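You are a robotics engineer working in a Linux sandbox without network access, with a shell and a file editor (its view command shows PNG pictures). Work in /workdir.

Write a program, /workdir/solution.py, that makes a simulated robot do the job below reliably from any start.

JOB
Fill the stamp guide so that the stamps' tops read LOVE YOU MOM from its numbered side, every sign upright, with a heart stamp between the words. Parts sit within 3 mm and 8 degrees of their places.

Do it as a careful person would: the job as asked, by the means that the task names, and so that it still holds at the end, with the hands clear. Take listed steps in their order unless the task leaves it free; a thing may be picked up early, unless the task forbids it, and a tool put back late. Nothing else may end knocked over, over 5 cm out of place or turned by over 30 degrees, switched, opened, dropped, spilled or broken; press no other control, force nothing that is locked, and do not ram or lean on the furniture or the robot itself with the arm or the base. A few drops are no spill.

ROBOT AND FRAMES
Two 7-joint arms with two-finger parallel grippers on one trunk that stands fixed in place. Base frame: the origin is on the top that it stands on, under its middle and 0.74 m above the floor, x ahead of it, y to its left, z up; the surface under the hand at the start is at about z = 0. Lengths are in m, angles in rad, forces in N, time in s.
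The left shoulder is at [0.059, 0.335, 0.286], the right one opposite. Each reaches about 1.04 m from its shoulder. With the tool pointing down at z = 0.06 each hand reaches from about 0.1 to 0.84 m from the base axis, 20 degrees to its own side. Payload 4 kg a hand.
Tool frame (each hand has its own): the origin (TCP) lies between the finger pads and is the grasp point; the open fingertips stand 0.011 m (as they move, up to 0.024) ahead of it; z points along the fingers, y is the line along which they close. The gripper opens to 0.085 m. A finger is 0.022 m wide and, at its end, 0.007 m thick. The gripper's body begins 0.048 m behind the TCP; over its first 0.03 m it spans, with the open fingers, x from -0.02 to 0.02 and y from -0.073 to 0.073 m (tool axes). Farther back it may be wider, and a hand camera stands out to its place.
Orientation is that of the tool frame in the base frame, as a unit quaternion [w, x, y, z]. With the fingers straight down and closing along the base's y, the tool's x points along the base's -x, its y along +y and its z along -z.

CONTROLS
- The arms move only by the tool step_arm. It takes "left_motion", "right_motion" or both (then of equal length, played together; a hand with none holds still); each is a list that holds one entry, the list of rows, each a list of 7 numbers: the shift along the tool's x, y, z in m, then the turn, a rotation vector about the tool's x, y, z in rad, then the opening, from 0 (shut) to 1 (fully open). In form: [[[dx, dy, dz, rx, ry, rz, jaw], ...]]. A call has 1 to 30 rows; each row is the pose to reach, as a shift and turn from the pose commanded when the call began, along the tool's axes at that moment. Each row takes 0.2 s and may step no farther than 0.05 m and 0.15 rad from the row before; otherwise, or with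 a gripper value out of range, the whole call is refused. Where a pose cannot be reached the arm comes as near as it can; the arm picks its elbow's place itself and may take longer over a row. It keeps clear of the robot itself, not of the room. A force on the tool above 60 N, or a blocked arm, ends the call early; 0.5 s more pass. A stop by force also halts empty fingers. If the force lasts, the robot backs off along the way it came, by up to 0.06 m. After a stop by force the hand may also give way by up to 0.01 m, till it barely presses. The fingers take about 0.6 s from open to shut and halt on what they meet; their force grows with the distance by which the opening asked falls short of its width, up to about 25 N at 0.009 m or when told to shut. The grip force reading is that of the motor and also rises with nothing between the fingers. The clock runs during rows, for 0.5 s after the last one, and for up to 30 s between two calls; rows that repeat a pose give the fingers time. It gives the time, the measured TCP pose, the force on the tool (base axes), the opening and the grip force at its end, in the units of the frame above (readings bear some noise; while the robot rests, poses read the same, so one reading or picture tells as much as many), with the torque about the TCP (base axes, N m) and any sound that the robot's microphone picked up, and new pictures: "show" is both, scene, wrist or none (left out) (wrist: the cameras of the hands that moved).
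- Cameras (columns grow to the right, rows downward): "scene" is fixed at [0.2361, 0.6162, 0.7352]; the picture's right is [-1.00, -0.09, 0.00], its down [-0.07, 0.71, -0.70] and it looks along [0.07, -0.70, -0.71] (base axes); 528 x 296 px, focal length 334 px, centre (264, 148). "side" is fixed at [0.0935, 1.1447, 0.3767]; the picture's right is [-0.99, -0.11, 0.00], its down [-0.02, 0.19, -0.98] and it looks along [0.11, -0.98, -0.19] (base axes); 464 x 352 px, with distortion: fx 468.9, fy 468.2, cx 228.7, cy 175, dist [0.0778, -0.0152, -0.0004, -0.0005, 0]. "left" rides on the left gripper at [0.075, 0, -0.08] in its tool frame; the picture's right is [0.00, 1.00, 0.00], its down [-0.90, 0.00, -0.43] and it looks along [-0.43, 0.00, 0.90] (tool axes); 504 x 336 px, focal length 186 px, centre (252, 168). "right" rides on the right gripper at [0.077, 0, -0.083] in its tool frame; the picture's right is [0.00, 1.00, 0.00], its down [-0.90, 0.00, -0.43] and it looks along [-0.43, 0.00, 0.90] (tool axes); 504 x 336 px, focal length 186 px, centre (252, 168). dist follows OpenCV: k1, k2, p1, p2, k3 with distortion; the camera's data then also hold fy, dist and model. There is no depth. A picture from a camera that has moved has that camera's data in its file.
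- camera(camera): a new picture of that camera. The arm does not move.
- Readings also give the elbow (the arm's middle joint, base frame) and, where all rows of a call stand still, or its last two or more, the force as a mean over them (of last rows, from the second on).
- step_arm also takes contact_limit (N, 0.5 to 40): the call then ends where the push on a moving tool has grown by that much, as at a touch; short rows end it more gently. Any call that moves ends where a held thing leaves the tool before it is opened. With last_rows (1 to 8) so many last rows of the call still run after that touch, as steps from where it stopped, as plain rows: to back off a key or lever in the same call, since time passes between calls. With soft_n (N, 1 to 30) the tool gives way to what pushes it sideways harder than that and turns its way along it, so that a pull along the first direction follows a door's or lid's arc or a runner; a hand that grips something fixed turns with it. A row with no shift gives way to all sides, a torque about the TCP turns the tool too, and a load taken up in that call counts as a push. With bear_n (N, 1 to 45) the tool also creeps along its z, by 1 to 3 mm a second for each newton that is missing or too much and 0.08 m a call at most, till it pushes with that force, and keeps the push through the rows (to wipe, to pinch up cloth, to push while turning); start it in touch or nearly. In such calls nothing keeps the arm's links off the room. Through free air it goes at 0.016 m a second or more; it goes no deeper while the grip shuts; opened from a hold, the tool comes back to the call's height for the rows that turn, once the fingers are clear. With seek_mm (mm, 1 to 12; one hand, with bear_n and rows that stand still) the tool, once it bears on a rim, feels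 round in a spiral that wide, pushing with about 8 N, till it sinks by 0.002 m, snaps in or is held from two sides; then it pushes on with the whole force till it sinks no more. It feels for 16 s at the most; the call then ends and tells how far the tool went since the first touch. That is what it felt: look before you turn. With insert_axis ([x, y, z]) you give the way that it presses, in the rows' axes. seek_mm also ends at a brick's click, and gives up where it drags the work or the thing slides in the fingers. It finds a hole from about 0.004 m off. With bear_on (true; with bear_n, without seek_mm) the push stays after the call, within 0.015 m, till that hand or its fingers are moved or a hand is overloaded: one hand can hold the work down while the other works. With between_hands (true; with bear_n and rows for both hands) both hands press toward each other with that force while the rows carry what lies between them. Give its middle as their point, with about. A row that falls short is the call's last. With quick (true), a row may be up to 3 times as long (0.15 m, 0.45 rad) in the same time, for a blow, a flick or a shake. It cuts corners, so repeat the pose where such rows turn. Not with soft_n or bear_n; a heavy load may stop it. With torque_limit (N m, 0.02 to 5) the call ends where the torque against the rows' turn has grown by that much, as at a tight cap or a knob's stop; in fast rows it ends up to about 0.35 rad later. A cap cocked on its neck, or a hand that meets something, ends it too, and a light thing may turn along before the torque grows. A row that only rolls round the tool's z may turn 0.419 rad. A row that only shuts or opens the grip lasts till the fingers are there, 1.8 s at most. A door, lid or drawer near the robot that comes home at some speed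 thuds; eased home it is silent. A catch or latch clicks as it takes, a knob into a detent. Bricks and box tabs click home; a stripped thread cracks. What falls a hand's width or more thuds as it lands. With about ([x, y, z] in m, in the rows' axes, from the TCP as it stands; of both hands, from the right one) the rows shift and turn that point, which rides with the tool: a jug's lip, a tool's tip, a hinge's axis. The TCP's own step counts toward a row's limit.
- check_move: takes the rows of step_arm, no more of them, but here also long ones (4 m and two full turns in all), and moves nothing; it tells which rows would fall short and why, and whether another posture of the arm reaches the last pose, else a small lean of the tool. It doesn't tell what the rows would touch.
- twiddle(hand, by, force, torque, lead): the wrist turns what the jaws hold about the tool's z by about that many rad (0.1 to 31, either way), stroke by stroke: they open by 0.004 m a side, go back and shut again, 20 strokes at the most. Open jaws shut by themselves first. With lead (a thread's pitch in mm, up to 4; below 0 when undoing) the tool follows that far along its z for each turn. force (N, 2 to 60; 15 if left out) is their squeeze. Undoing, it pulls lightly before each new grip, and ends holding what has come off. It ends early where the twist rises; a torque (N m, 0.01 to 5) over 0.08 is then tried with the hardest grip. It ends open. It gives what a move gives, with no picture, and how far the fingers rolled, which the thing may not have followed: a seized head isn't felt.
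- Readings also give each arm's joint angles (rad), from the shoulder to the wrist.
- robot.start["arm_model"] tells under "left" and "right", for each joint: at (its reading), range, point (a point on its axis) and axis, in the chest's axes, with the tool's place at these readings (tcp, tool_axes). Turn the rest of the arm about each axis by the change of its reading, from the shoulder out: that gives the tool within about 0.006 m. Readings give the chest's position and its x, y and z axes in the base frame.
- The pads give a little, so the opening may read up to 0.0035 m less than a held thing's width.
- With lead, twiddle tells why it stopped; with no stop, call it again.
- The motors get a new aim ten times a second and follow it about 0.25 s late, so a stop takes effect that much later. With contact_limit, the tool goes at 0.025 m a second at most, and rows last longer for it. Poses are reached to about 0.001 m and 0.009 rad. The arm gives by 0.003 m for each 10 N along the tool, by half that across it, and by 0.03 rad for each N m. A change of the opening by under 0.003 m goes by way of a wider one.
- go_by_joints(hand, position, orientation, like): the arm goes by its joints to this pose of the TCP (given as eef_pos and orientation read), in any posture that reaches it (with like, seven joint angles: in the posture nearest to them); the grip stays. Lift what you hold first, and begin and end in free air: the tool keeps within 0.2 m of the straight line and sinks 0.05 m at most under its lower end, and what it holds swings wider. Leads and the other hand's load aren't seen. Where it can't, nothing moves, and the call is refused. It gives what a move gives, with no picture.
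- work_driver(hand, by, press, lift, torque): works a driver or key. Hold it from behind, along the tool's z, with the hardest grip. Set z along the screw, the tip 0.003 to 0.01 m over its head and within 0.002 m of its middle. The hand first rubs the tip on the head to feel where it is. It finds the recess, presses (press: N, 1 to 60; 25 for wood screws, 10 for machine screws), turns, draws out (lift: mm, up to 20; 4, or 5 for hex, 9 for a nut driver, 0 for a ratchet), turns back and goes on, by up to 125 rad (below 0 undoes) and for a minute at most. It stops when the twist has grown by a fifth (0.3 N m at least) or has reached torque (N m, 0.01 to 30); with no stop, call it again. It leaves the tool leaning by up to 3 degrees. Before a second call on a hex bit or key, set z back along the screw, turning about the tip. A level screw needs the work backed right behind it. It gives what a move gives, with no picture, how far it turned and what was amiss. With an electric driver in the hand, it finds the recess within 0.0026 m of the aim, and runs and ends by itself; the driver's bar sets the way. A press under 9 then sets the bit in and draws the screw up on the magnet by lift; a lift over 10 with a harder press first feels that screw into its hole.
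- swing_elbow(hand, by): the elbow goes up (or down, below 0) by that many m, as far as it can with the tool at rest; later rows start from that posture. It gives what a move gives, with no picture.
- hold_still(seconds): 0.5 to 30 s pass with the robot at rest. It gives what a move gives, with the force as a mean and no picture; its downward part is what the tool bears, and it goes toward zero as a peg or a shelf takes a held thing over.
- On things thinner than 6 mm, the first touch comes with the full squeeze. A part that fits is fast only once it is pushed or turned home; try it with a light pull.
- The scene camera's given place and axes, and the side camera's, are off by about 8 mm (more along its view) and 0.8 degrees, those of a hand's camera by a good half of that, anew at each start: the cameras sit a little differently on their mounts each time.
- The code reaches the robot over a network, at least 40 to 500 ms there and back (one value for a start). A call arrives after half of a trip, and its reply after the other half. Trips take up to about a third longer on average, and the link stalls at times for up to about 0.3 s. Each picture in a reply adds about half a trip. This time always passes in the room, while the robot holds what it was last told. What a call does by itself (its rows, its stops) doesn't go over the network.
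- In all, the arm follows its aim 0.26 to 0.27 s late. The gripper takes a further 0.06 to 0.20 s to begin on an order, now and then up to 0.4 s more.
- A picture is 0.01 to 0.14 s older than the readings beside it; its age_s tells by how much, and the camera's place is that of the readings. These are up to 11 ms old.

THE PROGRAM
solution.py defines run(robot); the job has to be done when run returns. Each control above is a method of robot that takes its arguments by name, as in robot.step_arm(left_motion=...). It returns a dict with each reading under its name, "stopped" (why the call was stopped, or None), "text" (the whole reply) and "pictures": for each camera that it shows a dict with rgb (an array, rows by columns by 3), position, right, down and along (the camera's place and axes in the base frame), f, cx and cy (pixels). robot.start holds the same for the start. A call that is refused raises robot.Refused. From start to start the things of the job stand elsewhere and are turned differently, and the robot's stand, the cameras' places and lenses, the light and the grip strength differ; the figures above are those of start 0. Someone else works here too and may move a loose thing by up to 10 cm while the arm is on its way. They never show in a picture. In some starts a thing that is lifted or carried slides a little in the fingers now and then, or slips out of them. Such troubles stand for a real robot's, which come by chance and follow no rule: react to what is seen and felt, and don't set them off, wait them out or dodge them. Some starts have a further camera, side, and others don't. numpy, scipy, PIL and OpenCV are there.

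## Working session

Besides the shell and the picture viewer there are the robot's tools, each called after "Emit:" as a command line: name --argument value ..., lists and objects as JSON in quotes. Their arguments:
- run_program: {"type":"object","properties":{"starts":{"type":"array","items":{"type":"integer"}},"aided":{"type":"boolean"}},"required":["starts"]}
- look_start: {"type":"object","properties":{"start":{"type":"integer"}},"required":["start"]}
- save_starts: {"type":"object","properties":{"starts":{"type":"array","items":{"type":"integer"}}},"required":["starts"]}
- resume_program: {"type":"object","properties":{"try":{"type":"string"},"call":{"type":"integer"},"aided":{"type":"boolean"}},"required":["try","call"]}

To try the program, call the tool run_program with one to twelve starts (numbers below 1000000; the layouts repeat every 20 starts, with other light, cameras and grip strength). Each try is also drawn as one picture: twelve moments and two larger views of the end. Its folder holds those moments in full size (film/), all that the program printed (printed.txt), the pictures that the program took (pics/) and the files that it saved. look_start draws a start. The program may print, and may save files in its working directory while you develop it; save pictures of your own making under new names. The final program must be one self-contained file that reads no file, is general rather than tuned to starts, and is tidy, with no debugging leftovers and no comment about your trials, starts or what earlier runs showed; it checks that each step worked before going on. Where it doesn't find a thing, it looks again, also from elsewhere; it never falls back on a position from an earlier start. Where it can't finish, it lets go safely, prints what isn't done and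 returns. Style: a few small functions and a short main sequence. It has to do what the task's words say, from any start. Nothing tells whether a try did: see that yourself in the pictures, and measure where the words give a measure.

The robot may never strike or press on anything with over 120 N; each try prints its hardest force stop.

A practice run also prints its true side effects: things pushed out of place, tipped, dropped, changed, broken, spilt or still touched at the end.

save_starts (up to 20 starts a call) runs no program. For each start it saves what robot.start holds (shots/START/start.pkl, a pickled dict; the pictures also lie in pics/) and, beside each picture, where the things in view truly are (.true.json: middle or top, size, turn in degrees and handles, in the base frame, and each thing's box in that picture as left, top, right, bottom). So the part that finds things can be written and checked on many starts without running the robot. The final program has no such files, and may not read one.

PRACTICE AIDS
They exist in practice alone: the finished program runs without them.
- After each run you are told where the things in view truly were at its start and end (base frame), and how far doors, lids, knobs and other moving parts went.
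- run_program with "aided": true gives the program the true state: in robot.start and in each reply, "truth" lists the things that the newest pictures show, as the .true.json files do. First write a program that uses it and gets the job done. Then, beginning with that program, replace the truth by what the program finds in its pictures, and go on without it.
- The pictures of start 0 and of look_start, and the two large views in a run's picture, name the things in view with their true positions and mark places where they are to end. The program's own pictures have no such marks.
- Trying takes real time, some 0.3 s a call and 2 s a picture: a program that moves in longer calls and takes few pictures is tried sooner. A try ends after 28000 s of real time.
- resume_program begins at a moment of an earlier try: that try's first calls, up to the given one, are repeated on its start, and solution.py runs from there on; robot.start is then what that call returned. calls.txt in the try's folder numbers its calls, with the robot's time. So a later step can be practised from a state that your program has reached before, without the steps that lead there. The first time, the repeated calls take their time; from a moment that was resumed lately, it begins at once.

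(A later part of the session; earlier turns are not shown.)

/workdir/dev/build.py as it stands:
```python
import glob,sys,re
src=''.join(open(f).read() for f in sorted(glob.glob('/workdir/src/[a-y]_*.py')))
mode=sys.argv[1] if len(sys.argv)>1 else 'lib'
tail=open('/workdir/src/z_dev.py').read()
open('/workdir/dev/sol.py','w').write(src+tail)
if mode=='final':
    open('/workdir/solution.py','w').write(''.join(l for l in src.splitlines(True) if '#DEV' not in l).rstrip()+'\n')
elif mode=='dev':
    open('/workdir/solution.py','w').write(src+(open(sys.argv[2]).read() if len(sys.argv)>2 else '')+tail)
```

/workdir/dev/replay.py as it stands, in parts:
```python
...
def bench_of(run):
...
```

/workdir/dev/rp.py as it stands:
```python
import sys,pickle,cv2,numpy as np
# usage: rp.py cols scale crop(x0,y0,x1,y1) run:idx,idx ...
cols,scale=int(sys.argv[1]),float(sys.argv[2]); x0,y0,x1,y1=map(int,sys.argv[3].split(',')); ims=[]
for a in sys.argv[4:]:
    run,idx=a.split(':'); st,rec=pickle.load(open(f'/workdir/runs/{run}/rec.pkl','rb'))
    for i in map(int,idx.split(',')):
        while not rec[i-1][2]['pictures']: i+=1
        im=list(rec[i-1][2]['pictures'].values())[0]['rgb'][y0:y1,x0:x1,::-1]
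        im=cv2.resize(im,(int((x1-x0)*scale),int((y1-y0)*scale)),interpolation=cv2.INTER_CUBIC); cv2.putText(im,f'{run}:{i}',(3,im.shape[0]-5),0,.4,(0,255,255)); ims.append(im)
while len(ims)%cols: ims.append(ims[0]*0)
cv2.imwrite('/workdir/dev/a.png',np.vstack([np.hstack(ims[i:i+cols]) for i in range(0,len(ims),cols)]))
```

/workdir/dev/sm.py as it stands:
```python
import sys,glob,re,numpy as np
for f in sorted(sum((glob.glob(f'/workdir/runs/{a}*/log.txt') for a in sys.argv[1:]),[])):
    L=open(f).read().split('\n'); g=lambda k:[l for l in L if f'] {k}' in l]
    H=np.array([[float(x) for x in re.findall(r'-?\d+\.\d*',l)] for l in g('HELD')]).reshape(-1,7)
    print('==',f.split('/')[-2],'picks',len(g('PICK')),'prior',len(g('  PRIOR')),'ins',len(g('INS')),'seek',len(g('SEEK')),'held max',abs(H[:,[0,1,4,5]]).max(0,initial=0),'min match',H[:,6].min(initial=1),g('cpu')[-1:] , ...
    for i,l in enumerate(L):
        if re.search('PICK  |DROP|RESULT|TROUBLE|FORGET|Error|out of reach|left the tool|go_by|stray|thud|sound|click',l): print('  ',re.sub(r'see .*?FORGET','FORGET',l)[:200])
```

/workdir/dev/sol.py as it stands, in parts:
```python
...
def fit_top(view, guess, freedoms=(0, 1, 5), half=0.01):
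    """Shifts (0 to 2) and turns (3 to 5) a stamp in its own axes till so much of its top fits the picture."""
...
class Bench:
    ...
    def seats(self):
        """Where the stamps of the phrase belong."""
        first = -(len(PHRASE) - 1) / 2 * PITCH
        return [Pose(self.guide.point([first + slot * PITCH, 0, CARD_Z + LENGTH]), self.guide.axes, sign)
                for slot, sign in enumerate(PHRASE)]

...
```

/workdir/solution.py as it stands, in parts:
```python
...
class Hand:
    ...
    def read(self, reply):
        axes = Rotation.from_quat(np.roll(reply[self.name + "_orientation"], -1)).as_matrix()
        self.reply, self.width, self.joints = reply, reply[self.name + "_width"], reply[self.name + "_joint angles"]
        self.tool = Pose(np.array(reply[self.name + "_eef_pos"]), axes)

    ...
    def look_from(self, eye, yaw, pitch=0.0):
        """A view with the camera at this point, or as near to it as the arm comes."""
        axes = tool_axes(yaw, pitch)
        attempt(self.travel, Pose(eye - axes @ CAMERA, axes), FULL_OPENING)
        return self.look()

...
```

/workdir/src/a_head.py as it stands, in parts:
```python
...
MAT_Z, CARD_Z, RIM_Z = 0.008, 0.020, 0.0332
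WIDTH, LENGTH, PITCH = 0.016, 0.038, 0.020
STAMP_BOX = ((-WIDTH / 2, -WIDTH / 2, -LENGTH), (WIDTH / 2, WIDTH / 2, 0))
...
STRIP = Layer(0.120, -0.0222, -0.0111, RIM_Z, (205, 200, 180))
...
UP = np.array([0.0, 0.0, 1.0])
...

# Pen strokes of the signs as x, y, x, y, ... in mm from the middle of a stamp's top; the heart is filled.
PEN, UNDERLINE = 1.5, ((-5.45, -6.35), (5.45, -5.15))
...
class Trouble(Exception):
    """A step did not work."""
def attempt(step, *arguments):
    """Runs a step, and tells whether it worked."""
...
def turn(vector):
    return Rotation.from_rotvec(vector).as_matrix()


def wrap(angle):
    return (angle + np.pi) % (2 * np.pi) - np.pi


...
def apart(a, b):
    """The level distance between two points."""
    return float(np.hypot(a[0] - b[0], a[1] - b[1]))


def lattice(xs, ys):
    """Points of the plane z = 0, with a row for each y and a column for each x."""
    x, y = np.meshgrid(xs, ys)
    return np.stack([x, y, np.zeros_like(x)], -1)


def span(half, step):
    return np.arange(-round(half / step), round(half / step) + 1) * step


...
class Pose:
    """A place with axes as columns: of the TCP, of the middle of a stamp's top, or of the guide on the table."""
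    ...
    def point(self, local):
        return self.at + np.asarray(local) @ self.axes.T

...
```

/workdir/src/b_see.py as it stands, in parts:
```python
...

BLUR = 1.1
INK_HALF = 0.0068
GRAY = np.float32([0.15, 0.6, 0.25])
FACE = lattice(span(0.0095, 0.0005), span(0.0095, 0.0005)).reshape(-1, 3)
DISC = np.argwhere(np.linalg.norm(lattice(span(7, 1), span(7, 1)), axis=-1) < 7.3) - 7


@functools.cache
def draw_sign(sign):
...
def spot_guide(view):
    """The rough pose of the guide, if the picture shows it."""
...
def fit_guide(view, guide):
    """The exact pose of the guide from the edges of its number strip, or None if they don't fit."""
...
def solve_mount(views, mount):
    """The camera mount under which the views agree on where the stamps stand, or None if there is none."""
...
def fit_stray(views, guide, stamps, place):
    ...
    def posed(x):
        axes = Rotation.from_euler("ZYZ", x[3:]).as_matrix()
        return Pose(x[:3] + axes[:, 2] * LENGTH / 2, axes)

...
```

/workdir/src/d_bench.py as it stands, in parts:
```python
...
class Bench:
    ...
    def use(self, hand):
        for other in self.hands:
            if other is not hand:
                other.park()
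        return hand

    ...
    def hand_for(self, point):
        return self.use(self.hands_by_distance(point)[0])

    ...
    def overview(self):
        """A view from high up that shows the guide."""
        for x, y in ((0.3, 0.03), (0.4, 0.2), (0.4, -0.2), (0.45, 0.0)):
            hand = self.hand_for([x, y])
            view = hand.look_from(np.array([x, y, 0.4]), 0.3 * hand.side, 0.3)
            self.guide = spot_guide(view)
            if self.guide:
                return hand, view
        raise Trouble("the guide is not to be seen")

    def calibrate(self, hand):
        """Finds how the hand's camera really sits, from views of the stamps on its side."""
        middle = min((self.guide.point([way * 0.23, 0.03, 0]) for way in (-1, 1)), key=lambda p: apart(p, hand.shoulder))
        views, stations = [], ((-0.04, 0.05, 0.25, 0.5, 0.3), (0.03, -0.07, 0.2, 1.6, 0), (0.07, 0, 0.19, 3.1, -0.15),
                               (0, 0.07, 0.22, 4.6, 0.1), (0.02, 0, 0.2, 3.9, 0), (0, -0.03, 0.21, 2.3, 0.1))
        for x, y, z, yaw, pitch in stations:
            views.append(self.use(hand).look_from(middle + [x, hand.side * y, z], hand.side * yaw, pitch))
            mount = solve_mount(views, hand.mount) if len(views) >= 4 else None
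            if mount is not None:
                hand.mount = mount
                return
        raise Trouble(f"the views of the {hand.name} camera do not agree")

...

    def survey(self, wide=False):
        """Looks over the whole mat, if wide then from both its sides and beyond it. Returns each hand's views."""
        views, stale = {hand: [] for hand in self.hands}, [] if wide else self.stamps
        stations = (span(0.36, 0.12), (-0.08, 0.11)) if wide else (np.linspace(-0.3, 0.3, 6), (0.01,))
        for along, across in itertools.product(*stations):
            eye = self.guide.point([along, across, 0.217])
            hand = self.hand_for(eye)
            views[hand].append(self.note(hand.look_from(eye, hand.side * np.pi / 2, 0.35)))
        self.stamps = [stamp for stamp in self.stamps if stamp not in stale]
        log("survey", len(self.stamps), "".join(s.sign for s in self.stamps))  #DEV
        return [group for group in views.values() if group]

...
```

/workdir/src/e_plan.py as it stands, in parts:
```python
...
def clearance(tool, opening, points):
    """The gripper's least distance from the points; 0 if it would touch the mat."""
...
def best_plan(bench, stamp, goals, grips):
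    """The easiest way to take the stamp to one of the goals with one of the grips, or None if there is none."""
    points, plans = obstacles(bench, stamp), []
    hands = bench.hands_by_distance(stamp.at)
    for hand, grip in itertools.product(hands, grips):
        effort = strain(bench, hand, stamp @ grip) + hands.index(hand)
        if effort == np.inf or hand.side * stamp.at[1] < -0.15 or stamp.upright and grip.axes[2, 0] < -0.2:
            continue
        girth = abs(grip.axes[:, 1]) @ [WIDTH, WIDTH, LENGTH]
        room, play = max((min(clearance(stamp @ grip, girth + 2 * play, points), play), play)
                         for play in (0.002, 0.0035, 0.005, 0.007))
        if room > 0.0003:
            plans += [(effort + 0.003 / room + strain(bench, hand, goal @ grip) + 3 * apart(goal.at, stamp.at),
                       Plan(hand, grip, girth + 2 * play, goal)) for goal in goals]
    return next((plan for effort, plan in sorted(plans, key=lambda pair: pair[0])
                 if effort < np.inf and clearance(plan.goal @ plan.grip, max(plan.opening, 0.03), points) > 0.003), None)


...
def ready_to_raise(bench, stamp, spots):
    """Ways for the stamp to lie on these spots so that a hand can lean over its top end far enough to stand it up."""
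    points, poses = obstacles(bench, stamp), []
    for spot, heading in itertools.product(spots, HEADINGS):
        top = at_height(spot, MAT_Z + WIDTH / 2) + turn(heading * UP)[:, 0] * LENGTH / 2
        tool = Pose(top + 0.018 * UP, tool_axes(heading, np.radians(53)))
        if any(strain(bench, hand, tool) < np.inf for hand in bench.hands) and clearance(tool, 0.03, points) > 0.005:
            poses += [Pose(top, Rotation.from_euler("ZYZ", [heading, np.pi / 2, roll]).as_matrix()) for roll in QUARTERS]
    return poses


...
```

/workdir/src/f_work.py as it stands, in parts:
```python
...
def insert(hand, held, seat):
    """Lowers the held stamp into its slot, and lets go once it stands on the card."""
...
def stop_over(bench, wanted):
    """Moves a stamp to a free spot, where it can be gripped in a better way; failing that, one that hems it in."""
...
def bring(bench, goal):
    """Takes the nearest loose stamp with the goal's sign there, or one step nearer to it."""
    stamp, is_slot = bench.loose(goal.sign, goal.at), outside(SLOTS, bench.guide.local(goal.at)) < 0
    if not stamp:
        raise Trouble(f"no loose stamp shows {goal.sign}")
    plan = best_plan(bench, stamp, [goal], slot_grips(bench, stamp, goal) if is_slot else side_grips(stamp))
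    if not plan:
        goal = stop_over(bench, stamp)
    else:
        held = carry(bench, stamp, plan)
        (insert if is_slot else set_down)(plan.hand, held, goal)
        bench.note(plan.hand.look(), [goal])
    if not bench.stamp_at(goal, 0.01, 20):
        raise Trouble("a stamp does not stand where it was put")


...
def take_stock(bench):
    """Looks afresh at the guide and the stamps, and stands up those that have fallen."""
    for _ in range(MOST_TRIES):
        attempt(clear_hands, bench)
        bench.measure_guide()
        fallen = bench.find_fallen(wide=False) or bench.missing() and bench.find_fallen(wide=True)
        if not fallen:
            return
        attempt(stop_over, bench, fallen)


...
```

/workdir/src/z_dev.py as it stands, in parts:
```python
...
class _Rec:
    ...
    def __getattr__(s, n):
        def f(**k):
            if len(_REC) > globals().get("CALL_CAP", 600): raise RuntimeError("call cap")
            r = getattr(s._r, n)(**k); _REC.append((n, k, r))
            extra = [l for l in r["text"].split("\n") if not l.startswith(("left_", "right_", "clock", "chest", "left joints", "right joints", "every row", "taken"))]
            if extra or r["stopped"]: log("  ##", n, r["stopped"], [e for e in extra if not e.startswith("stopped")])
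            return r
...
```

```bash
cd /workdir; python3 dev/sm.py 014 | sed -E 's/flat \[[^]]*\]//' | grep -v -E '\] stray|TROUBLE dropped|##' | cut -c1-150
```

```text
== 014_start22 picks 31 prior 17 ins 12 seek 1 held max [0.6268 0.2222 2.9    1.2   ] min match 0.9595 ['[944] cpu 1066.3591'] [943] survey 18 TRDSMO*
   [50] DROP L [0.0063 0.0244 0.    ]
   [81] fit_stray  -1469.8807 free [0.3566 0.2017 0.0185 1.5771 1.5563 0.2035] -1526.3561 0.9398 red 0.3113
   [81] PICK  [0.3566 0.2207 0.016 ] 89.9116 left open 0.03 lean [ 0.    0.   -0.    1.57] goal [0.4294 0.2083 0.016 ]
   [125] fit_stray  -1514.5553 free [0.4306 0.2269 0.0176 1.5769 1.5637 0.1601] -1574.4504 0.955 red -0.2066
   [125] PICK  [0.4306 0.2085 0.016 ] 91.317 left open 0.03 lean [ 0.7   0.02 -0.    1.59] goal [0.4394 0.2075 0.046 ]
   [129] TROUBLE the fingers shut on nothing
   [160] fit_stray  -1522.8689 free [0.4621 0.1669 0.0178 1.5803 1.5682 0.2174] -1550.6376 0.9418 red -0.2521
   [160] PICK  [0.4627 0.1476 0.016 ] 90.3483 left open 0.03 lean [ 0.7   0.   -0.    1.58] goal [0.4494 0.1475 0.046 ]
   [231] DROP V [0.0463 0.0048 0.    ]
   [262] fit_stray  -1458.984 free [ 0.4283  0.1294  0.0173  3.1596  1.5558 -0.1365] -1487.9776 0.9287 red -0.2566
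   [262] PICK  [0.4466 0.1298 0.016 ] -179.4795 left open 0.03 lean [-0.    0.    0.   -3.13] goal [0.4497 0.1087 0.016 ]
   [304] fit_stray  -1492.4453 free [0.4497 0.1256 0.0175 1.5824 1.5849 0.1333] -1531.1468 0.9416 red -0.2494
   [304] PICK  [0.4501 0.1064 0.016 ] 90.6064 left open 0.03 lean [ 0.7   0.01 -0.    1.58] goal [0.4499 0.1077 0.046 ]
   [358] DROP E [ 0.0542 -0.0012  0.    ]
   [389] fit_stray  -1405.597 free [ 0.4061  0.0559  0.0188  1.6404  1.5112 -0.2436] -1474.9511 0.9217 red -0.2781
   [389] PICK  [0.4066 0.0367 0.016 ] 94.4908 left open 0.052 lean [-0.    0.    0.   -3.06] goal [0.4401 0.0181 0.016 ]
   [431] fit_stray  -1469.9976 free [ 0.4419  0.037   0.0177  1.6018  1.5446 -0.1336] -1502.8356 0.9153 red -0.2492
   [431] PICK  [0.442  0.0176 0.016 ] 91.0276 left open 0.03 lean [ 0.7   0.01 -0.    1.59] goal [0.4401 0.0175 0.046 ]
   [499] DROP Y [ 0.0105 -0.001   0.    ]
   [530] fit_stray  -9.3385 free [ 0.3394  0.0476  0.0414  6.2337  1.5691 -0.0337] -1684.8697 0.832 red -0.2915
   [530] PICK  [0.3205 0.0485 0.0413] -2.839 left open 0.052 lean [-0.03 -0.    0.    1.52] goal [0.2599 0.0274 0.016 ]
   [572] fit_stray  -1487.6807 free [0.259  0.0458 0.0172 4.7186 1.6067 0.0227] -1504.4442 0.9586 red -0.2464
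   [572] PICK  [0.2586 0.0265 0.016 ] 89.858 left open 0.03 lean [ 0.7  -0.    0.    1.57] goal [ 0.2503 -0.0237  0.046 ]
   [609] DROP Y [-0.0298 -0.0031  0.    ]
   [640] fit_stray  -1483.6688 free [0.2741 0.0338 0.0175 0.2615 1.5998 0.1259] -1505.8312 0.9523 red 0.2775
   [640] PICK  [0.2552 0.0286 0.016 ] -165.3316 left open 0.03 lean [ 0.   -0.    0.   -2.89] goal [0.2502 0.0455 0.016 ]
   [682] fit_stray  -1515.8809 free [0.2505 0.0261 0.0174 4.7136 1.5992 0.0656] -1532.4262 0.9468 red 0.2175
   [683] PICK  [0.2499 0.0449 0.016 ] 91.2905 right open 0.03 lean [-0.7  -0.02  0.   -1.55] goal [ 0.2601 -0.0034  0.046 ]
   [779] DROP M [ 0.0156 -0.0005  0.    ]
   [810] fit_stray  -1552.1254 free [ 0.4424 -0.035   0.0176  3.0502  1.5752  0.2094] -1599.6842 0.9255 red 0.2144
   [810] PICK  [ 0.4234 -0.0331  0.016 ] 175.6445 right open 0.03 lean [-0.   -0.    0.    3.07] goal [ 0.4497 -0.0491  0.016 ]
   [851] fit_stray  -1662.8613 free [ 0.44   -0.0314  0.0177  2.0982  1.5753 -0.0229] -1712.3101 0.9042 red -0.2299
   [851] PICK  [ 0.4492 -0.048   0.016 ] 118.4847 right open 0.03 lean [ 0.77  0.42 -0.   -1.07] goal [ 0.4503 -0.0526  0.046 ]
== 014_start24 picks 24 prior 2 ins 11 seek 0 held max [0.4277 0.3046 5.2    0.9   ] min match 0.9624 ['[697] cpu 719.1494'] [696] survey 18 TSDMOR**Y
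   [50] DROP L [0.0008 0.0015 0.    ]
   [78] DROP O [0.0365 0.0013 0.    ]
   [111] fit_stray  -1282.1689 free [0.3942 0.1089 0.0282 1.5124 1.4918 0.2046] -1892.6324 0.9468 red 0.2462
   [111] PICK  [0.3953 0.1278 0.0297] 87.5914 left open 0.03 lean [ 0.09  0.2  -0.    1.52] goal [0.4499 0.1439 0.016 ]
   [154] fit_stray  -1577.8329 free [ 0.4402  0.1262  0.0174  4.1702  1.5922 -0.0242] -1606.1317 0.9364 red 0.2328
   [154] PICK  [0.4499 0.1424 0.016 ] 59.4773 left open 0.03 lean [-0.75  0.44  0.    1.04] goal [0.4501 0.1375 0.046 ]
   [193] DROP O [0.0478 0.002  0.    ]
   [225] fit_stray  -1500.3346 free [ 0.4306  0.0941  0.0171  3.008   1.5628 -0.1066] -1518.6606 0.9496 red -0.2633
   [225] PICK  [0.4499 0.0913 0.016 ] 172.2171 left open 0.03 lean [ 0.    0.   -0.    3.01] goal [0.45   0.1207 0.016 ]
   [268] fit_stray  -1556.1075 free [ 0.44    0.1373  0.0172  5.2286  1.5826 -0.0185] -1583.976 0.934 red -0.209
   [268] PICK  [0.4492 0.121  0.016 ] 120.0948 left open 0.03 lean [ 0.6   0.35 -0.    2.1 ] goal [0.4404 0.0674 0.046 ]
   [307] DROP O [ 0.0274 -0.0014  0.    ]
   [335] DROP O [ 0.0328 -0.0013  0.    ]
   [367] fit_stray  -1568.9728 free [0.4173 0.1054 0.0181 1.2719 1.5871 0.0602] -1589.779 0.9509 red 0.2448
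   [367] PICK  [0.4225 0.1238 0.016 ] 73.9409 left open 0.02 lean [-0.84  0.24  0.    1.29] goal [0.4404 0.1273 0.046 ]
   [423] DROP E [ 0.0403 -0.0012  0.    ]
   [455] fit_stray  -1534.0045 free [ 0.4147  0.0727  0.0171  4.4127  1.5775 -0.0221] -1559.3323 0.9377 red 0.2521
   [455] PICK  [0.4201 0.0907 0.016 ] 73.1875 left open 0.052 lean [-0.   -0.    0.    2.85] goal [ 0.4406 -0.0135  0.016 ]
   [487]   FORGET V [0.35   0.0572 0.058 ] None
   [497] fit_stray  -1651.3288 free [ 0.4405 -0.0323  0.0171  1.5845  1.5747  0.1258] -1692.3117 0.9298 red 0.2143
   [497] PICK  [ 0.4406 -0.0131  0.016 ] 90.4138 right open 0.03 lean [-0.87 -0.01  0.    1.58] goal [ 0.4407 -0.0126  0.046 ]
== 014_start25 picks 30 prior 2 ins 12 seek 0 held max [1.8966 0.2574 3.     0.8   ] min match 0.9605 ['[956] cpu 1272.7219'] [955] survey 18 TDSRMMO*
   [50] DROP L [0.0168 0.0323 0.    ]
   [59]   FORGET * [0.3704 0.2271 0.046 ] None
   [81] fit_stray  -1768.1865 free [ 0.3733  0.2549  0.0177  1.4612  1.5739 -0.2296] -1776.3283 0.9321 red 0.2403
   [81] PICK  [0.3763 0.2728 0.016 ] 80.2762 left open 0.03 lean [-0.   -0.    0.   -1.74] goal [0.4098 0.2203 0.016 ]
   [124] fit_stray  -1984.0843 free [0.4004 0.237  0.0169 2.0879 1.539  0.0021] -1982.4224 0.9258 red -0.2216
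   [124] PICK  [0.4096 0.2204 0.016 ] 119.8632 left open 0.03 lean [ 0.61  0.35 -0.    2.09] goal [0.4101 0.2269 0.046 ]
   [166] fit_stray  -1868.7978 free [ 0.3453  0.2029  0.0173  1.5819  1.5734 -0.1733] -1893.834 0.9453 red 0.3345
   [166] PICK  [0.3443 0.2218 0.016 ] 91.123 left open 0.03 lean [-0.   -0.    0.    1.59] goal [0.4407 0.0932 0.016 ]
   [208] fit_stray  -1989.1953 free [ 0.4505  0.0765  0.0165  2.0974  1.554  -0.0054] -1980.7898 0.9209 red 0.2458
   [209] PICK  [0.4411 0.0929 0.016 ] 120.061 right open 0.03 lean [-0.76 -0.44  0.    2.1 ] goal [0.4402 0.0967 0.046 ]
   [248] DROP L [ 0.0037 -0.0001  0.    ]
   [263] TROUBLE the guide's number strip is not to be seen
   [263] TROUBLE no loose stamp shows L
   [297] fit_stray  -206.0414 free [0.3295 0.1465 0.041  3.2796 1.6077 0.0579] -1894.93 0.7336 red 0.3345
   [297] PICK  [0.3107 0.1438 0.0403] -172.2166 left open 0.03 lean [-0.05 -0.04  0.   -3.  ] goal [0.26   0.0413 0.016 ]
   [339] fit_stray  -1838.9556 free [0.2597 0.0222 0.0164 4.7069 1.571  0.0316] -1833.827 0.9072 red 0.2719
   [340] PICK  [0.2595 0.0412 0.016 ] 90.4473 right open 0.03 lean [-0.7  -0.01  0.   -1.56] goal [0.2601 0.0369 0.046 ]
   [394] DROP O [0.     0.0039 0.    ]
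   [425] fit_stray  -1515.7608 free [ 0.292   0.1209  0.0228  0.1453  1.2447 -0.1299] -1802.2782 0.8677 red -0.4214
   [426] PICK  [0.2742 0.1183 0.0167] 5.9289 right open 0.03 lean [-0.08 -0.34  0.   -3.02] goal [0.2602 0.0978 0.016 ]
   [468] fit_stray  -1808.7108 free [0.2603 0.1173 0.0165 4.7168 1.5533 0.0238] -1821.2 0.9495 red -0.2272
   [468] PICK  [0.2608 0.0979 0.016 ] 91.2702 left open 0.03 lean [ 0.7   0.02 -0.    1.59] goal [0.2502 0.0468 0.046 ]
   [501] TROUBLE a stamp is no longer where it was
   [528] DROP O [-0.0072 -0.0013  0.    ]
   [558] fit_stray  568.1192 free [ 0.2001 -0.0354  0.0192  0.87    0.0044  0.8753] 502.2981 -0.5502 red 0.0034
   [601] fit_stray  -1.0 free [0.3531 0.101  0.0395 1.7086 1.6076 0.0429] -2136.815 0.8024 red -0.2396
   [601] PICK  [0.3557 0.0822 0.0402] 97.8043 left open 0.03 lean [ 0.65  0.13 -0.    1.69] goal [0.4401 0.0869 0.046 ]
   [655] DROP V [0.0191 0.0018 0.    ]
   [686] fit_stray  -1883.8801 free [ 0.4461  0.1189  0.0168  3.2672  1.5736 -0.1069] -1901.2358 0.928 red 0.2371
   [686] PICK  [0.427  0.1158 0.016 ] -172.0462 left open 0.03 lean [ 0. -0.  0. -3.] goal [0.4407 0.0504 0.016 ]
   [728] fit_stray  -2026.1641 free [ 0.4503  0.0668  0.0162  4.1689  1.5702 -0.0044] -2023.066 0.9239 red -0.235
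   [728] PICK  [0.4407 0.0502 0.016 ] 59.6775 left open 0.03 lean [ 0.75 -0.44  0.   -2.1 ] goal [0.4401 0.0468 0.046 ]
   [797] TROUBLE the stamp has slid in the fingers
```

```bash
cd /workdir; export OMP_NUM_THREADS=1 OPENBLAS_NUM_THREADS=1; python3 - <<'E'
import sys; sys.path.insert(0,'dev'); from ed import sub
sub('d_bench.py','''        """A view from high up that shows the guide."""''','''        """The rough pose of the guide, from a look from high up."""''')
sub('d_bench.py','''            view = hand.look_from(np.array([x, y, 0.4]), 0.3 * hand.side, 0.3)
            self.guide = spot_guide(view)
            if self.guide:
                return hand, view
''','''            guide = spot_guide(hand.look_from(np.array([x, y, 0.4]), 0.3 * hand.side, 0.3))
            if guide:
                return guide
''')
s=open('src/d_bench.py').read()
a=s.index('    def calibrate'); b=s.index('    def survey')
s=s[:a]+'''    def calibrate(self, hand, guide):
        """Finds how the hand's camera really sits, from views of the stamps at its end of the guide."""
        middle = min(guide.point([[-0.23, 0.03, 0], [0.23, 0.03, 0]]), key=lambda end: apart(end, hand.shoulder))
        views, stations = [], ((-0.04, 0.05, 0.25, 0.5, 0.3), (0.03, -0.07, 0.2, 1.6, 0), (0.07, 0, 0.19, 3.1, -0.15),
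                               (0, 0.07, 0.22, 4.6, 0.1), (0.02, 0, 0.2, 3.9, 0), (0, -0.03, 0.21, 2.3, 0.1))
        for x, y, z, yaw, pitch in stations:
            views.append(self.use(hand).look_from(middle + [x, hand.side * y, z], hand.side * yaw, pitch))
            mount = solve_mount(views, hand.mount) if len(views) >= 4 else None
            if mount is not None:
                hand.mount = mount
                return
        raise Trouble(f"the views of the {hand.name} camera do not agree")

    def measure_guide(self, guess):
        for height in (0.21, 0.23, 0.25):
            eye = guess.point([0, STRIP.low, height])
            guide = fit_guide(self.hand_for(eye).look_from(eye, guess.yaw + np.pi / 2, 0.3), guess)
            if guide:
                self.guide = guide
                return
            guess = self.overview()
        raise Trouble("the guide's number strip is not to be seen")

    def get_bearings(self):
        rough = self.overview()
        for hand in self.hands:
            self.calibrate(hand, rough)
        self.measure_guide(self.overview())
        self.survey(wide=False)
        self.first_seen = list(self.stamps)

'''+s[b:]
s=s.replace('def survey(self, wide=False):','def survey(self, wide):')
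open('src/d_bench.py','w').write(s)
sub('f_work.py','        bench.measure_guide()\n','        attempt(bench.measure_guide, bench.guide)\n')
# constants to the top
blk='''BLUR = 1.1
INK_HALF = 0.0068
GRAY = np.float32([0.15, 0.6, 0.25])
FACE = lattice(span(0.0095, 0.0005), span(0.0095, 0.0005)).reshape(-1, 3)
DISC = np.argwhere(np.linalg.norm(lattice(span(7, 1), span(7, 1)), axis=-1) < 7.3) - 7


'''
sub('b_see.py',blk,'')
sub('a_head.py','''# Pen strokes of''','''# The pictures: their blur in px, and the points at which a stamp's top is compared, closely (m) and roughly (mm).
BLUR, GRAY = 1.1, np.float32([0.15, 0.6, 0.25])
FACE = np.array([(x, y, 0) for y in range(-19, 20) for x in range(-19, 20)]) * 0.0005
DISC = np.array([(y, x) for y in range(-7, 8) for x in range(-7, 8) if np.hypot(x, y) < 7.3])

# Pen strokes of''')
sub('a_head.py','WIDTH, LENGTH, PITCH = 0.016, 0.038, 0.020','WIDTH, LENGTH, PITCH, INK_HALF = 0.016, 0.038, 0.020, 0.0068')
sub('e_plan.py','''    return next((plan for effort, plan in sorted(plans, key=lambda pair: pair[0])
                 if effort < np.inf and clearance(plan.goal @ plan.grip, max(plan.opening, 0.03), points) > 0.003), None)
''','''    for effort, plan in sorted(plans, key=lambda pair: pair[0]):
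        if effort < np.inf and clearance(plan.goal @ plan.grip, max(plan.opening, 0.03), points) > 0.003:
            return plan
    return None
''')
sub('e_plan.py','''Pose(top, Rotation.from_euler("ZYZ", [heading, np.pi / 2, roll]).as_matrix()) for''','''Pose(top, tipped(heading, np.pi / 2, roll)) for''')
sub('b_see.py','Rotation.from_euler("ZYZ", x[3:]).as_matrix()','tipped(*x[3:])')
sub('a_head.py','''def wrap(''','''def tipped(heading, tilt, roll):
    return turn(heading * UP) @ turn([0, tilt, 0]) @ turn(roll * UP)


def wrap(''')
E
python3 dev/build.py final; python3 dev/lint.py; sed -n '/^def ready_to_raise/,/^def slot_grips/p' solution.py
```

```text
unused set()
unread attrs {'pose_at'}
long [] lines 1095
def ready_to_raise(bench, stamp, spots):
    """Ways for the stamp to lie on these spots so that a hand can lean over its top end far enough to stand it up."""
    points, poses = obstacles(bench, stamp), []
    for spot, heading in itertools.product(spots, HEADINGS):
        top = at_height(spot, MAT_Z + WIDTH / 2) + turn(heading * UP)[:, 0] * LENGTH / 2
        tool = Pose(top + 0.018 * UP, tool_axes(heading, np.radians(53)))
        if any(strain(bench, hand, tool) < np.inf for hand in bench.hands) and clearance(tool, 0.03, points) > 0.005:
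            poses += [Pose(top, tipped(heading, np.pi / 2, roll)) for roll in QUARTERS]
    return poses


def plan_stopover(bench, stamp):
    """A way to stand the stamp on a free spot or, failing that, to lay it where it can be stood up from."""
    spots = free_spots(bench, stamp.at, stamp)
    standing = [Pose(at_height(spot, MAT_Z + LENGTH), turn((stamp.yaw + yaw) * UP), stamp.sign)
                for spot in spots for yaw in HEADINGS]
    plan = best_plan(bench, stamp, standing, side_grips(stamp))
    if plan or stamp.upright:
        return plan
    lying = ready_to_raise(bench, stamp, spots)
    return best_plan(bench, stamp, lying, side_grips(stamp)) or best_plan(bench, stamp, lying, end_grips(stamp))


def route(bench, start, end):
    """Two corners of a way that keeps a carried stamp over the free mat as far as it can."""
    corners = easy_places(bench, 0.015)
    corners = corners[[apart(start, c) + apart(c, end) < apart(start, end) + 0.18 for c in corners]]
    corners = np.vstack([at_height(start, 0), at_height(end, 0), corners[free_room(bench, corners) > 0.015]])
    legs = corners[None] - corners[:, None]
    risks = [np.clip(1 - free_room(bench, corners[:, None] + share * legs) / 0.035, 0, 1) ** 2
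             for share in np.linspace(0.025, 0.975, 20)]
    costs = np.linalg.norm(legs, axis=-1) * (1 + 12 * np.mean(risks, 0))
    first, second = np.unravel_index((costs[0][:, None] + costs + costs[1]).argmin(), costs.shape)
    return [at_height(corners[first], TRAVEL_Z), at_height(corners[second], TRAVEL_Z)]


# ---------------------------------------------------------------- handling the stamps

def pick_up(bench, stamp, plan):
    """Grips the stamp, and returns its pose in the tool's axes."""
    hand, tool = bench.use(plan.hand), stamp @ plan.grip
    hand.travel(tool.shifted(upward(tool) * max(0.03, 0.08 - tool.at[2])), plan.opening)
    if stamp.upright:
        bench.note(hand.look())
        stamp = bench.stamp_at(stamp, 0.008, 15)
        if not stamp or clearance(stamp @ plan.grip, plan.opening, obstacles(bench, stamp)) == 0:
            raise Trouble("a stamp is no longer where it was")
    hand.go(stamp @ plan.grip, contact_limit=5)
    bench.forget(stamp)
    hand.set_jaws(0)
    if not hand.holding:
        raise Trouble("the fingers shut on nothing")
    x, _, z = hand.tool.local(stamp.at)
    return Pose(np.array([x, plan.grip.inverse().at[1], z]), plan.grip.axes.T, stamp.sign)


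def carry(bench, stamp, plan):
    """Takes the stamp to above its goal, and returns its pose in the tool's axes."""
    held = pick_up(bench, stamp, plan)
    target = (plan.goal @ held.inverse()).at_height(TRAVEL_Z)
    via = route(bench, plan.hand.tool.at, target.at)
    plan.hand.rise()
    plan.hand.go(target, via=via, speed=0.1)
    return held


def let_go(hand, opening):
    hand.set_jaws(max(opening, hand.width + 0.008))
    hand.rise()


def set_down(hand, held, goal):
    """Lowers the held stamp till it rests at its goal, and lets go."""
    tool = goal @ held.inverse()
    hand.go(tool.shifted(0.02 * UP), speed=0.08)
    hand.feel_down(tool.shifted(-0.005 * UP))
    let_go(hand, 0.032)


def insert(hand, held, seat):
    """Lowers the held stamp into its slot, and lets go once it stands on the card."""
    view = hand.look()
    seen = fit_top(view, hand.tool @ held, (0, 1, 4, 5), INK_HALF)
    if seen.match < 0.85 or not seen.near(hand.tool @ held, 0.0015, 8):
        raise Trouble("the stamp has slid in the fingers")
    seated = seat @ held.inverse()
    for height in (0.008, 0.002):
        if hand.feel_down(seated.shifted((RIM_Z - CARD_Z + height) * UP)):
            raise Trouble("something is in the way above the slot")
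    hand.feel_down(seated.shifted(-0.006 * UP))
    if hand.holding and hand.tool.at[2] > seated.at[2] + 0.002:
        hand.move(hand.aim, bear_n=8, seek_mm=3)
        hand.aim = hand.tool
    if not -0.0035 < hand.tool.at[2] - seated.at[2] < 0.007:
        raise Trouble("the stamp did not go into its slot")
    let_go(hand, 0.026)


def stop_over(bench, wanted):
    """Moves a stamp to a free spot, where it can be gripped in a better way; failing that, one that hems it in."""
    middle = wanted.point(-LENGTH / 2 * UP)
    for stamp in sorted(bench.stamps, key=lambda other: other is not wanted and apart(other.at, middle)):
        plan = plan_stopover(bench, stamp) if apart(stamp.at, middle) < 0.06 else None
        if plan and (apart(plan.goal.at, stamp.at) > 0.015 or not stamp.upright):
            break
    else:
        raise Trouble("there is no room for the fingers")
    bench.upset.add(stamp.sign)
    set_down(plan.hand, carry(bench, stamp, plan), plan.goal)
    view = plan.hand.look_from(at_height(plan.goal.at, 0.2), lean_and_yaw(plan.hand.tool)[3])
    bench.note(view, [plan.goal] if stamp.sign else [])
    return plan.goal


def slot_grips(bench, stamp, seat):
```

```bash
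cd /workdir; export OMP_NUM_THREADS=1 OPENBLAS_NUM_THREADS=1; python3 - <<'E'
import sys; sys.path.insert(0,'dev'); from ed import sub
sub('f_work.py','''    if not plan:
        goal = stop_over(bench, stamp)
    else:''','''    blocker = next((other for other in bench.stamps if other is not stamp and apart(other.at, goal.at) < WIDTH), None)
    if blocker or not plan:
        goal = stop_over(bench, blocker or stamp)
    else:''')
sub('z_dev.py','"CALL_CAP", 600','"CALL_CAP", 900')
E
python3 dev/build.py dev; python3 dev/lint.py
```

```text
unused set()
no attr stamp dbg 321
no attr stamp full 360
unread attrs {'pose_at', 'f'}
long [1118, 1125] lines 1135
```

Emit:
run_program --starts '[6,40,41,42,43]' --aided true

```text
start 6: the program ran to its end; ended at 821 s after 299 calls; force stops 0; side effects: none; picture: runs/015_start6/film.png
truly, at the start (base frame, m): letter stamp middle [0.43, 0.177, 0.027], turned 90.0 degrees; letter stamp middle [0.31, -0.203, 0.027], turned -87.0 degrees; letter stamp middle [0.43, 0.287, 0.027], turned 83.0 degrees; letter stamp middle [0.43, -0.203, 0.027], turned -84.0 degrees; heart stamp middle [0.37, 0.177, 0.027], turned -90.0 degrees; letter stamp middle [0.43, -0.313, 0.027], turned -174.0 degrees; letter stamp middle [0.31, 0.287, 0.027], turned 100.0 degrees; letter stamp middle [0.31, -0.313, 0.027], turned -6.0 degrees; heart stamp middle [0.43, 0.232, 0.027], turned -90.0 degrees; letter stamp middle [0.37, -0.258, 0.027], turned -3.0 degrees; letter stamp middle [0.38, 0.244, 0.027], turned -38.0 degrees; letter stamp middle [0.31, 0.177, 0.027], turned 6.0 degrees; letter t stamp middle [0.43, -0.258, 0.027], turned 3.0 degrees; letter r stamp middle [0.37, -0.203, 0.027], turned 172.0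 degrees; letter s stamp middle [0.37, -0.313, 0.027], turned -97.0 degrees; letter n stamp middle [0.37, 0.287, 0.027], turned -82.0 degrees
truly, at the end (base frame, m): letter stamp middle [0.35, 0.097, 0.039], turned -90.0 degrees; letter stamp middle [0.35, -0.023, 0.039], turned -90.0 degrees; letter stamp middle [0.35, 0.057, 0.039], turned -90.0 degrees; letter stamp middle [0.35, 0.037, 0.039], turned -90.0 degrees; heart stamp middle [0.35, 0.017, 0.039], turned -90.0 degrees; letter stamp middle [0.35, -0.003, 0.039], turned -90.0 degrees; letter stamp middle [0.35, -0.103, 0.039], turned -90.0 degrees; letter stamp middle [0.35, -0.043, 0.039], turned -90.0 degrees; heart stamp middle [0.35, -0.063, 0.039], turned -90.0 degrees; letter stamp middle [0.35, -0.083, 0.039], turned -90.0 degrees; letter stamp middle [0.35, 0.077, 0.039], turned -90.0 degrees; letter stamp middle [0.35, -0.123, 0.039], turned -90.0 degrees; letter s stamp middle [0.37, -0.313, 0.027], turned -97.0 degrees; letter n stamp middle [0.37, 0.287, 0.027], turned -82.0 degrees; letter t stamp middle [0.43, -0.258, 0.027], turned 3.0 degrees; pink t-shirt middle [0.326, 0.527, 0.032], its own corners (two of the hem, then the upper outer ends) [[0.24, 0.512, 0.002], [0.318, 0.531, 0.001], [0.374, 0.428, 0.001], [0.269, 0.6, 0.001]], the middle of its top edge [0.415, 0.499, 0.002], 20% lying open
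A step did not work: stopped in row 12 (left hand): the held thing left the tool; the commanded pose is now the measured one
A step did not work: the stamp has slid in the fingers

start 40: the program ran to its end; ended at 723 s after 286 calls; force stops 0; side effects: none; picture: runs/015_start40/film.png
truly, at the start (base frame, m): letter stamp middle [0.38, 0.177, 0.027], turned 90.0 degrees; letter stamp middle [0.26, -0.203, 0.027], turned -87.0 degrees; letter stamp middle [0.38, 0.287, 0.027], turned 83.0 degrees; letter stamp middle [0.38, -0.203, 0.027], turned -84.0 degrees; heart stamp middle [0.32, 0.177, 0.027], turned -90.0 degrees; letter stamp middle [0.38, -0.313, 0.027], turned -174.0 degrees; letter stamp middle [0.246, 0.29, 0.027], turned 100.0 degrees; letter stamp middle [0.26, -0.313, 0.027], turned -6.0 degrees; heart stamp middle [0.38, 0.232, 0.027], turned -90.0 degrees; letter stamp middle [0.32, -0.258, 0.027], turned -3.0 degrees; letter stamp middle [0.32, 0.232, 0.027], turned 85.0 degrees; letter stamp middle [0.26, 0.177, 0.027], turned 6.0 degrees; letter t stamp middle [0.38, -0.258, 0.027], turned 3.0 degrees; letter r stamp middle [0.32, -0.203, 0.027], turned 172.0 degrees; letter n stamp middle [0.32, 0.287, 0.027], turned -82.0 degrees; letter s stamp middle [0.32, -0.313, 0.027], turned -97.0 degrees
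truly, at the end (base frame, m): letter stamp middle [0.3, 0.097, 0.039], turned -90.0 degrees; letter stamp middle [0.3, -0.023, 0.039], turned -90.0 degrees; letter stamp middle [0.3, 0.057, 0.039], turned -90.0 degrees; letter stamp middle [0.3, 0.037, 0.039], turned -90.0 degrees; heart stamp middle [0.3, 0.017, 0.039], turned -90.0 degrees; letter stamp middle [0.3, -0.003, 0.039], turned -90.0 degrees; letter stamp middle [0.3, -0.103, 0.039], turned -90.0 degrees; letter stamp middle [0.3, -0.043, 0.039], turned -90.0 degrees; heart stamp middle [0.3, -0.063, 0.039], turned -90.0 degrees; letter stamp middle [0.3, -0.083, 0.039], turned -90.0 degrees; letter stamp middle [0.3, 0.077, 0.039], turned -90.0 degrees; letter stamp middle [0.3, -0.123, 0.039], turned -90.0 degrees; letter s stamp middle [0.32, -0.313, 0.027], turned -97.0 degrees; letter t stamp middle [0.38, -0.258, 0.027], turned 3.0 degrees; letter n stamp middle [0.32, 0.287, 0.027], turned -82.0 degrees; pink t-shirt middle [0.276, 0.527, 0.032], its own corners (two of the hem, then the upper outer ends) [[0.19, 0.512, 0.002], [0.268, 0.531, 0.001], [0.324, 0.428, 0.001], [0.219, 0.6, 0.001]], the middle of its top edge [0.365, 0.499, 0.002], 20% lying open

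start 41: the program ran to its end; ended at 824 s after 310 calls; force stops 0; side effects: none; picture: runs/015_start41/film.png
truly, at the start (base frame, m): letter stamp middle [0.38, 0.277, 0.027], turned 90.0 degrees; letter stamp middle [0.26, -0.103, 0.027], turned -87.0 degrees; letter stamp middle [0.38, 0.387, 0.027], turned 83.0 degrees; letter stamp middle [0.38, -0.103, 0.027], turned -84.0 degrees; heart stamp middle [0.32, 0.277, 0.027], turned -90.0 degrees; letter stamp middle [0.38, -0.213, 0.027], turned -174.0 degrees; letter stamp middle [0.267, 0.379, 0.027], turned -93.0 degrees; letter stamp middle [0.273, -0.231, 0.027], turned -98.0 degrees; heart stamp middle [0.391, 0.322, 0.027], turned 64.0 degrees; letter stamp middle [0.32, -0.158, 0.027], turned -3.0 degrees; letter stamp middle [0.302, 0.324, 0.027], turned 128.0 degrees; letter stamp middle [0.26, 0.277, 0.027], turned 6.0 degrees; letter r stamp middle [0.32, -0.103, 0.027], turned 172.0 degrees; letter t stamp middle [0.38, -0.158, 0.027], turned 3.0 degrees; letter n stamp middle [0.32, 0.387, 0.027], turned -82.0 degrees; letter d stamp middle [0.26, -0.158, 0.027], turned 89.0 degrees
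truly, at the end (base frame, m): letter stamp middle [0.3, 0.197, 0.039], turned -90.0 degrees; letter stamp middle [0.3, 0.077, 0.039], turned -90.0 degrees; letter stamp middle [0.3, 0.157, 0.039], turned -90.0 degrees; letter stamp middle [0.3, 0.137, 0.039], turned -90.0 degrees; heart stamp middle [0.3, 0.117, 0.039], turned -90.0 degrees; letter stamp middle [0.3, 0.097, 0.039], turned -90.0 degrees; letter stamp middle [0.3, -0.003, 0.039], turned -90.0 degrees; letter stamp middle [0.3, 0.057, 0.039], turned -91.0 degrees; heart stamp middle [0.3, 0.037, 0.039], turned -90.0 degrees; letter stamp middle [0.3, 0.017, 0.039], turned -90.0 degrees; letter stamp middle [0.3, 0.177, 0.039], turned -90.0 degrees; letter stamp middle [0.3, -0.023, 0.039], turned -90.0 degrees; letter n stamp middle [0.32, 0.387, 0.027], turned -82.0 degrees; letter a stamp middle [0.26, 0.332, 0.027], turned 83.0 degrees; letter s stamp middle [0.32, -0.213, 0.027], turned -97.0 degrees; letter t stamp middle [0.38, -0.158, 0.027], turned 3.0 degrees

start 42: the program ran to its end; ended at 624 s after 247 calls; force stops 0; side effects: none; picture: runs/015_start42/film.png
truly, at the start (base frame, m): letter stamp middle [0.43, 0.227, 0.027], turned 90.0 degrees; letter stamp middle [0.31, -0.153, 0.027], turned -87.0 degrees; letter stamp middle [0.43, 0.337, 0.027], turned 83.0 degrees; letter stamp middle [0.43, -0.153, 0.027], turned -84.0 degrees; heart stamp middle [0.378, 0.241, 0.027], turned -50.0 degrees; letter stamp middle [0.43, -0.263, 0.027], turned -174.0 degrees; letter stamp middle [0.31, 0.337, 0.027], turned 100.0 degrees; letter stamp middle [0.31, -0.263, 0.027], turned -6.0 degrees; heart stamp middle [0.43, 0.282, 0.027], turned -90.0 degrees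; letter stamp middle [0.37, -0.208, 0.027], turned -3.0 degrees; letter stamp middle [0.37, 0.282, 0.027], turned 85.0 degrees; letter stamp middle [0.298, 0.238, 0.027], turned -177.0 degrees; letter r stamp middle [0.37, -0.153, 0.027], turned 172.0 degrees; letter t stamp middle [0.43, -0.208, 0.027], turned 3.0 degrees; letter a stamp middle [0.31, 0.282, 0.027], turned 83.0 degrees; letter n stamp middle [0.37, 0.337, 0.027], turned -82.0 degrees
truly, at the end (base frame, m): letter stamp middle [0.35, 0.147, 0.039], turned -90.0 degrees; letter stamp middle [0.35, 0.027, 0.039], turned -90.0 degrees; letter stamp middle [0.35, 0.107, 0.039], turned -90.0 degrees; letter stamp middle [0.35, 0.087, 0.039], turned -90.0 degrees; heart stamp middle [0.35, 0.067, 0.039], turned -90.0 degrees; letter stamp middle [0.35, 0.047, 0.039], turned -90.0 degrees; letter stamp middle [0.35, -0.053, 0.039], turned -90.0 degrees; letter stamp middle [0.35, 0.007, 0.039], turned -90.0 degrees; heart stamp middle [0.35, -0.013, 0.039], turned -90.0 degrees; letter stamp middle [0.35, -0.033, 0.039], turned -90.0 degrees; letter stamp middle [0.35, 0.127, 0.039], turned -90.0 degrees; letter stamp middle [0.35, -0.073, 0.039], turned -90.0 degrees; letter n stamp middle [0.37, 0.337, 0.027], turned -82.0 degrees; letter s stamp middle [0.37, -0.263, 0.027], turned -97.0 degrees; letter a stamp middle [0.31, 0.282, 0.027], turned 83.0 degrees; letter t stamp middle [0.43, -0.208, 0.027], turned 3.0 degrees

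start 43: the program ran to its end; ended at 640 s after 244 calls; force stops 0; side effects: none; picture: runs/015_start43/film.png
truly, at the start (base frame, m): letter stamp middle [0.43, 0.177, 0.027], turned 90.0 degrees; letter stamp middle [0.31, -0.203, 0.027], turned -87.0 degrees; letter stamp middle [0.43, 0.287, 0.027], turned 83.0 degrees; letter stamp middle [0.43, -0.203, 0.027], turned -84.0 degrees; heart stamp middle [0.37, 0.177, 0.027], turned -90.0 degrees; letter stamp middle [0.43, -0.313, 0.027], turned -174.0 degrees; letter stamp middle [0.31, 0.287, 0.027], turned 100.0 degrees; letter stamp middle [0.31, -0.313, 0.027], turned -6.0 degrees; heart stamp middle [0.425, 0.248, 0.027], turned -116.0 degrees; letter stamp middle [0.357, -0.275, 0.027], turned -50.0 degrees; letter stamp middle [0.37, 0.232, 0.027], turned 85.0 degrees; letter stamp middle [0.292, 0.195, 0.027], turned -118.0 degrees; letter t stamp middle [0.43, -0.258, 0.027], turned 3.0 degrees; letter n stamp middle [0.37, 0.287, 0.027], turned -82.0 degrees; letter a stamp middle [0.31, 0.232, 0.027], turned 83.0 degrees; letter r stamp middle [0.37, -0.203, 0.027], turned 172.0 degrees
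truly, at the end (base frame, m): letter stamp middle [0.35, 0.097, 0.039], turned -90.0 degrees; letter stamp middle [0.35, -0.023, 0.039], turned -90.0 degrees; letter stamp middle [0.35, 0.057, 0.039], turned -90.0 degrees; letter stamp middle [0.35, 0.037, 0.039], turned -90.0 degrees; heart stamp middle [0.35, 0.017, 0.039], turned -90.0 degrees; letter stamp middle [0.35, -0.002, 0.039], turned -90.0 degrees; letter stamp middle [0.35, -0.103, 0.039], turned -90.0 degrees; letter stamp middle [0.35, -0.043, 0.039], turned -90.0 degrees; heart stamp middle [0.35, -0.063, 0.039], turned -90.0 degrees; letter stamp middle [0.35, -0.083, 0.039], turned -90.0 degrees; letter stamp middle [0.35, 0.077, 0.039], turned -90.0 degrees; letter stamp middle [0.35, -0.123, 0.039], turned -90.0 degrees; letter s stamp middle [0.37, -0.313, 0.027], turned -97.0 degrees; letter n stamp middle [0.37, 0.287, 0.027], turned -82.0 degrees; letter t stamp middle [0.43, -0.258, 0.027], turned 3.0 degrees; pink t-shirt middle [0.326, 0.527, 0.032], its own corners (two of the hem, then the upper outer ends) [[0.24, 0.512, 0.002], [0.318, 0.531, 0.001], [0.374, 0.428, 0.001], [0.269, 0.6, 0.001]], the middle of its top edge [0.415, 0.499, 0.002], 20% lying open
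```

```bash
cd /workdir; python3 dev/sm.py 015 | sed -E 's/flat \[[^]]*\]//' | grep -v -E '\] stray|TROUBLE dropped|## step_arm stopped' | cut -c1-150
```

```text
== 015_start40 picks 15 prior 1 ins 12 seek 0 held max [0.6412 0.314  3.     0.9   ] min match 0.9647 ['[286] cpu 179.2683'] [285] survey 18 TSDRMO*U*
== 015_start41 picks 16 prior 0 ins 12 seek 0 held max [0.4898 0.2724 4.5    2.2   ] min match 0.9561 ['[310] cpu 206.1764'] [309] survey 18 TRDSMO**Y
   [73]   FORGET L [0.3005 0.1964 0.058 ] None
== 015_start42 picks 12 prior 0 ins 12 seek 2 held max [1.2232 0.2418 2.6    2.    ] min match 0.9573 ['[247] cpu 143.991'] [246] survey 18 TSDROMM**Y
== 015_start43 picks 12 prior 1 ins 12 seek 0 held max [0.33   0.2935 3.5    1.3   ] min match 0.9588 ['[244] cpu 148.0187'] [243] survey 18 TDRSMO*Y*
== 015_start6 picks 14 prior 3 ins 12 seek 0 held max [ 0.6552  1.429  22.9     3.7   ] min match 0.0 ['[299] cpu 211.0397'] [298] survey 18 RDTSOM**M
   [65] TROUBLE stopped in row 12 (left hand): the held thing left the tool; the commanded pose is now the measured one
   [181] TROUBLE the stamp has slid in the fingers
```

```bash
cd /workdir; export OMP_NUM_THREADS=1 OPENBLAS_NUM_THREADS=1; python3 dev/rp.py 3 1 0,0,504,336 015_start41:73 015_start6:181 015_start42:100; cd dev; python3 - <<'E'
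from replay import *
from sol import *
b=bench_of('015_start41'); v=b.view(73); g=b.seats()[0]
s=fit_top(v,g); print(s.at,s.match,s.dbg); s=fit_top(v,s,half=INK_HALF); print(s.at,s.match,s.dbg)
E
```

```text
[0.3005 0.1968 0.058 ] 0.7004213321654981 (np.float64(0.71399668940699), np.float64(0.7889359792565486))
[0.3006 0.1968 0.058 ] 0.9758359878381612 (np.float64(0.6821104909749374), np.float64(0.48620136416863724))
```

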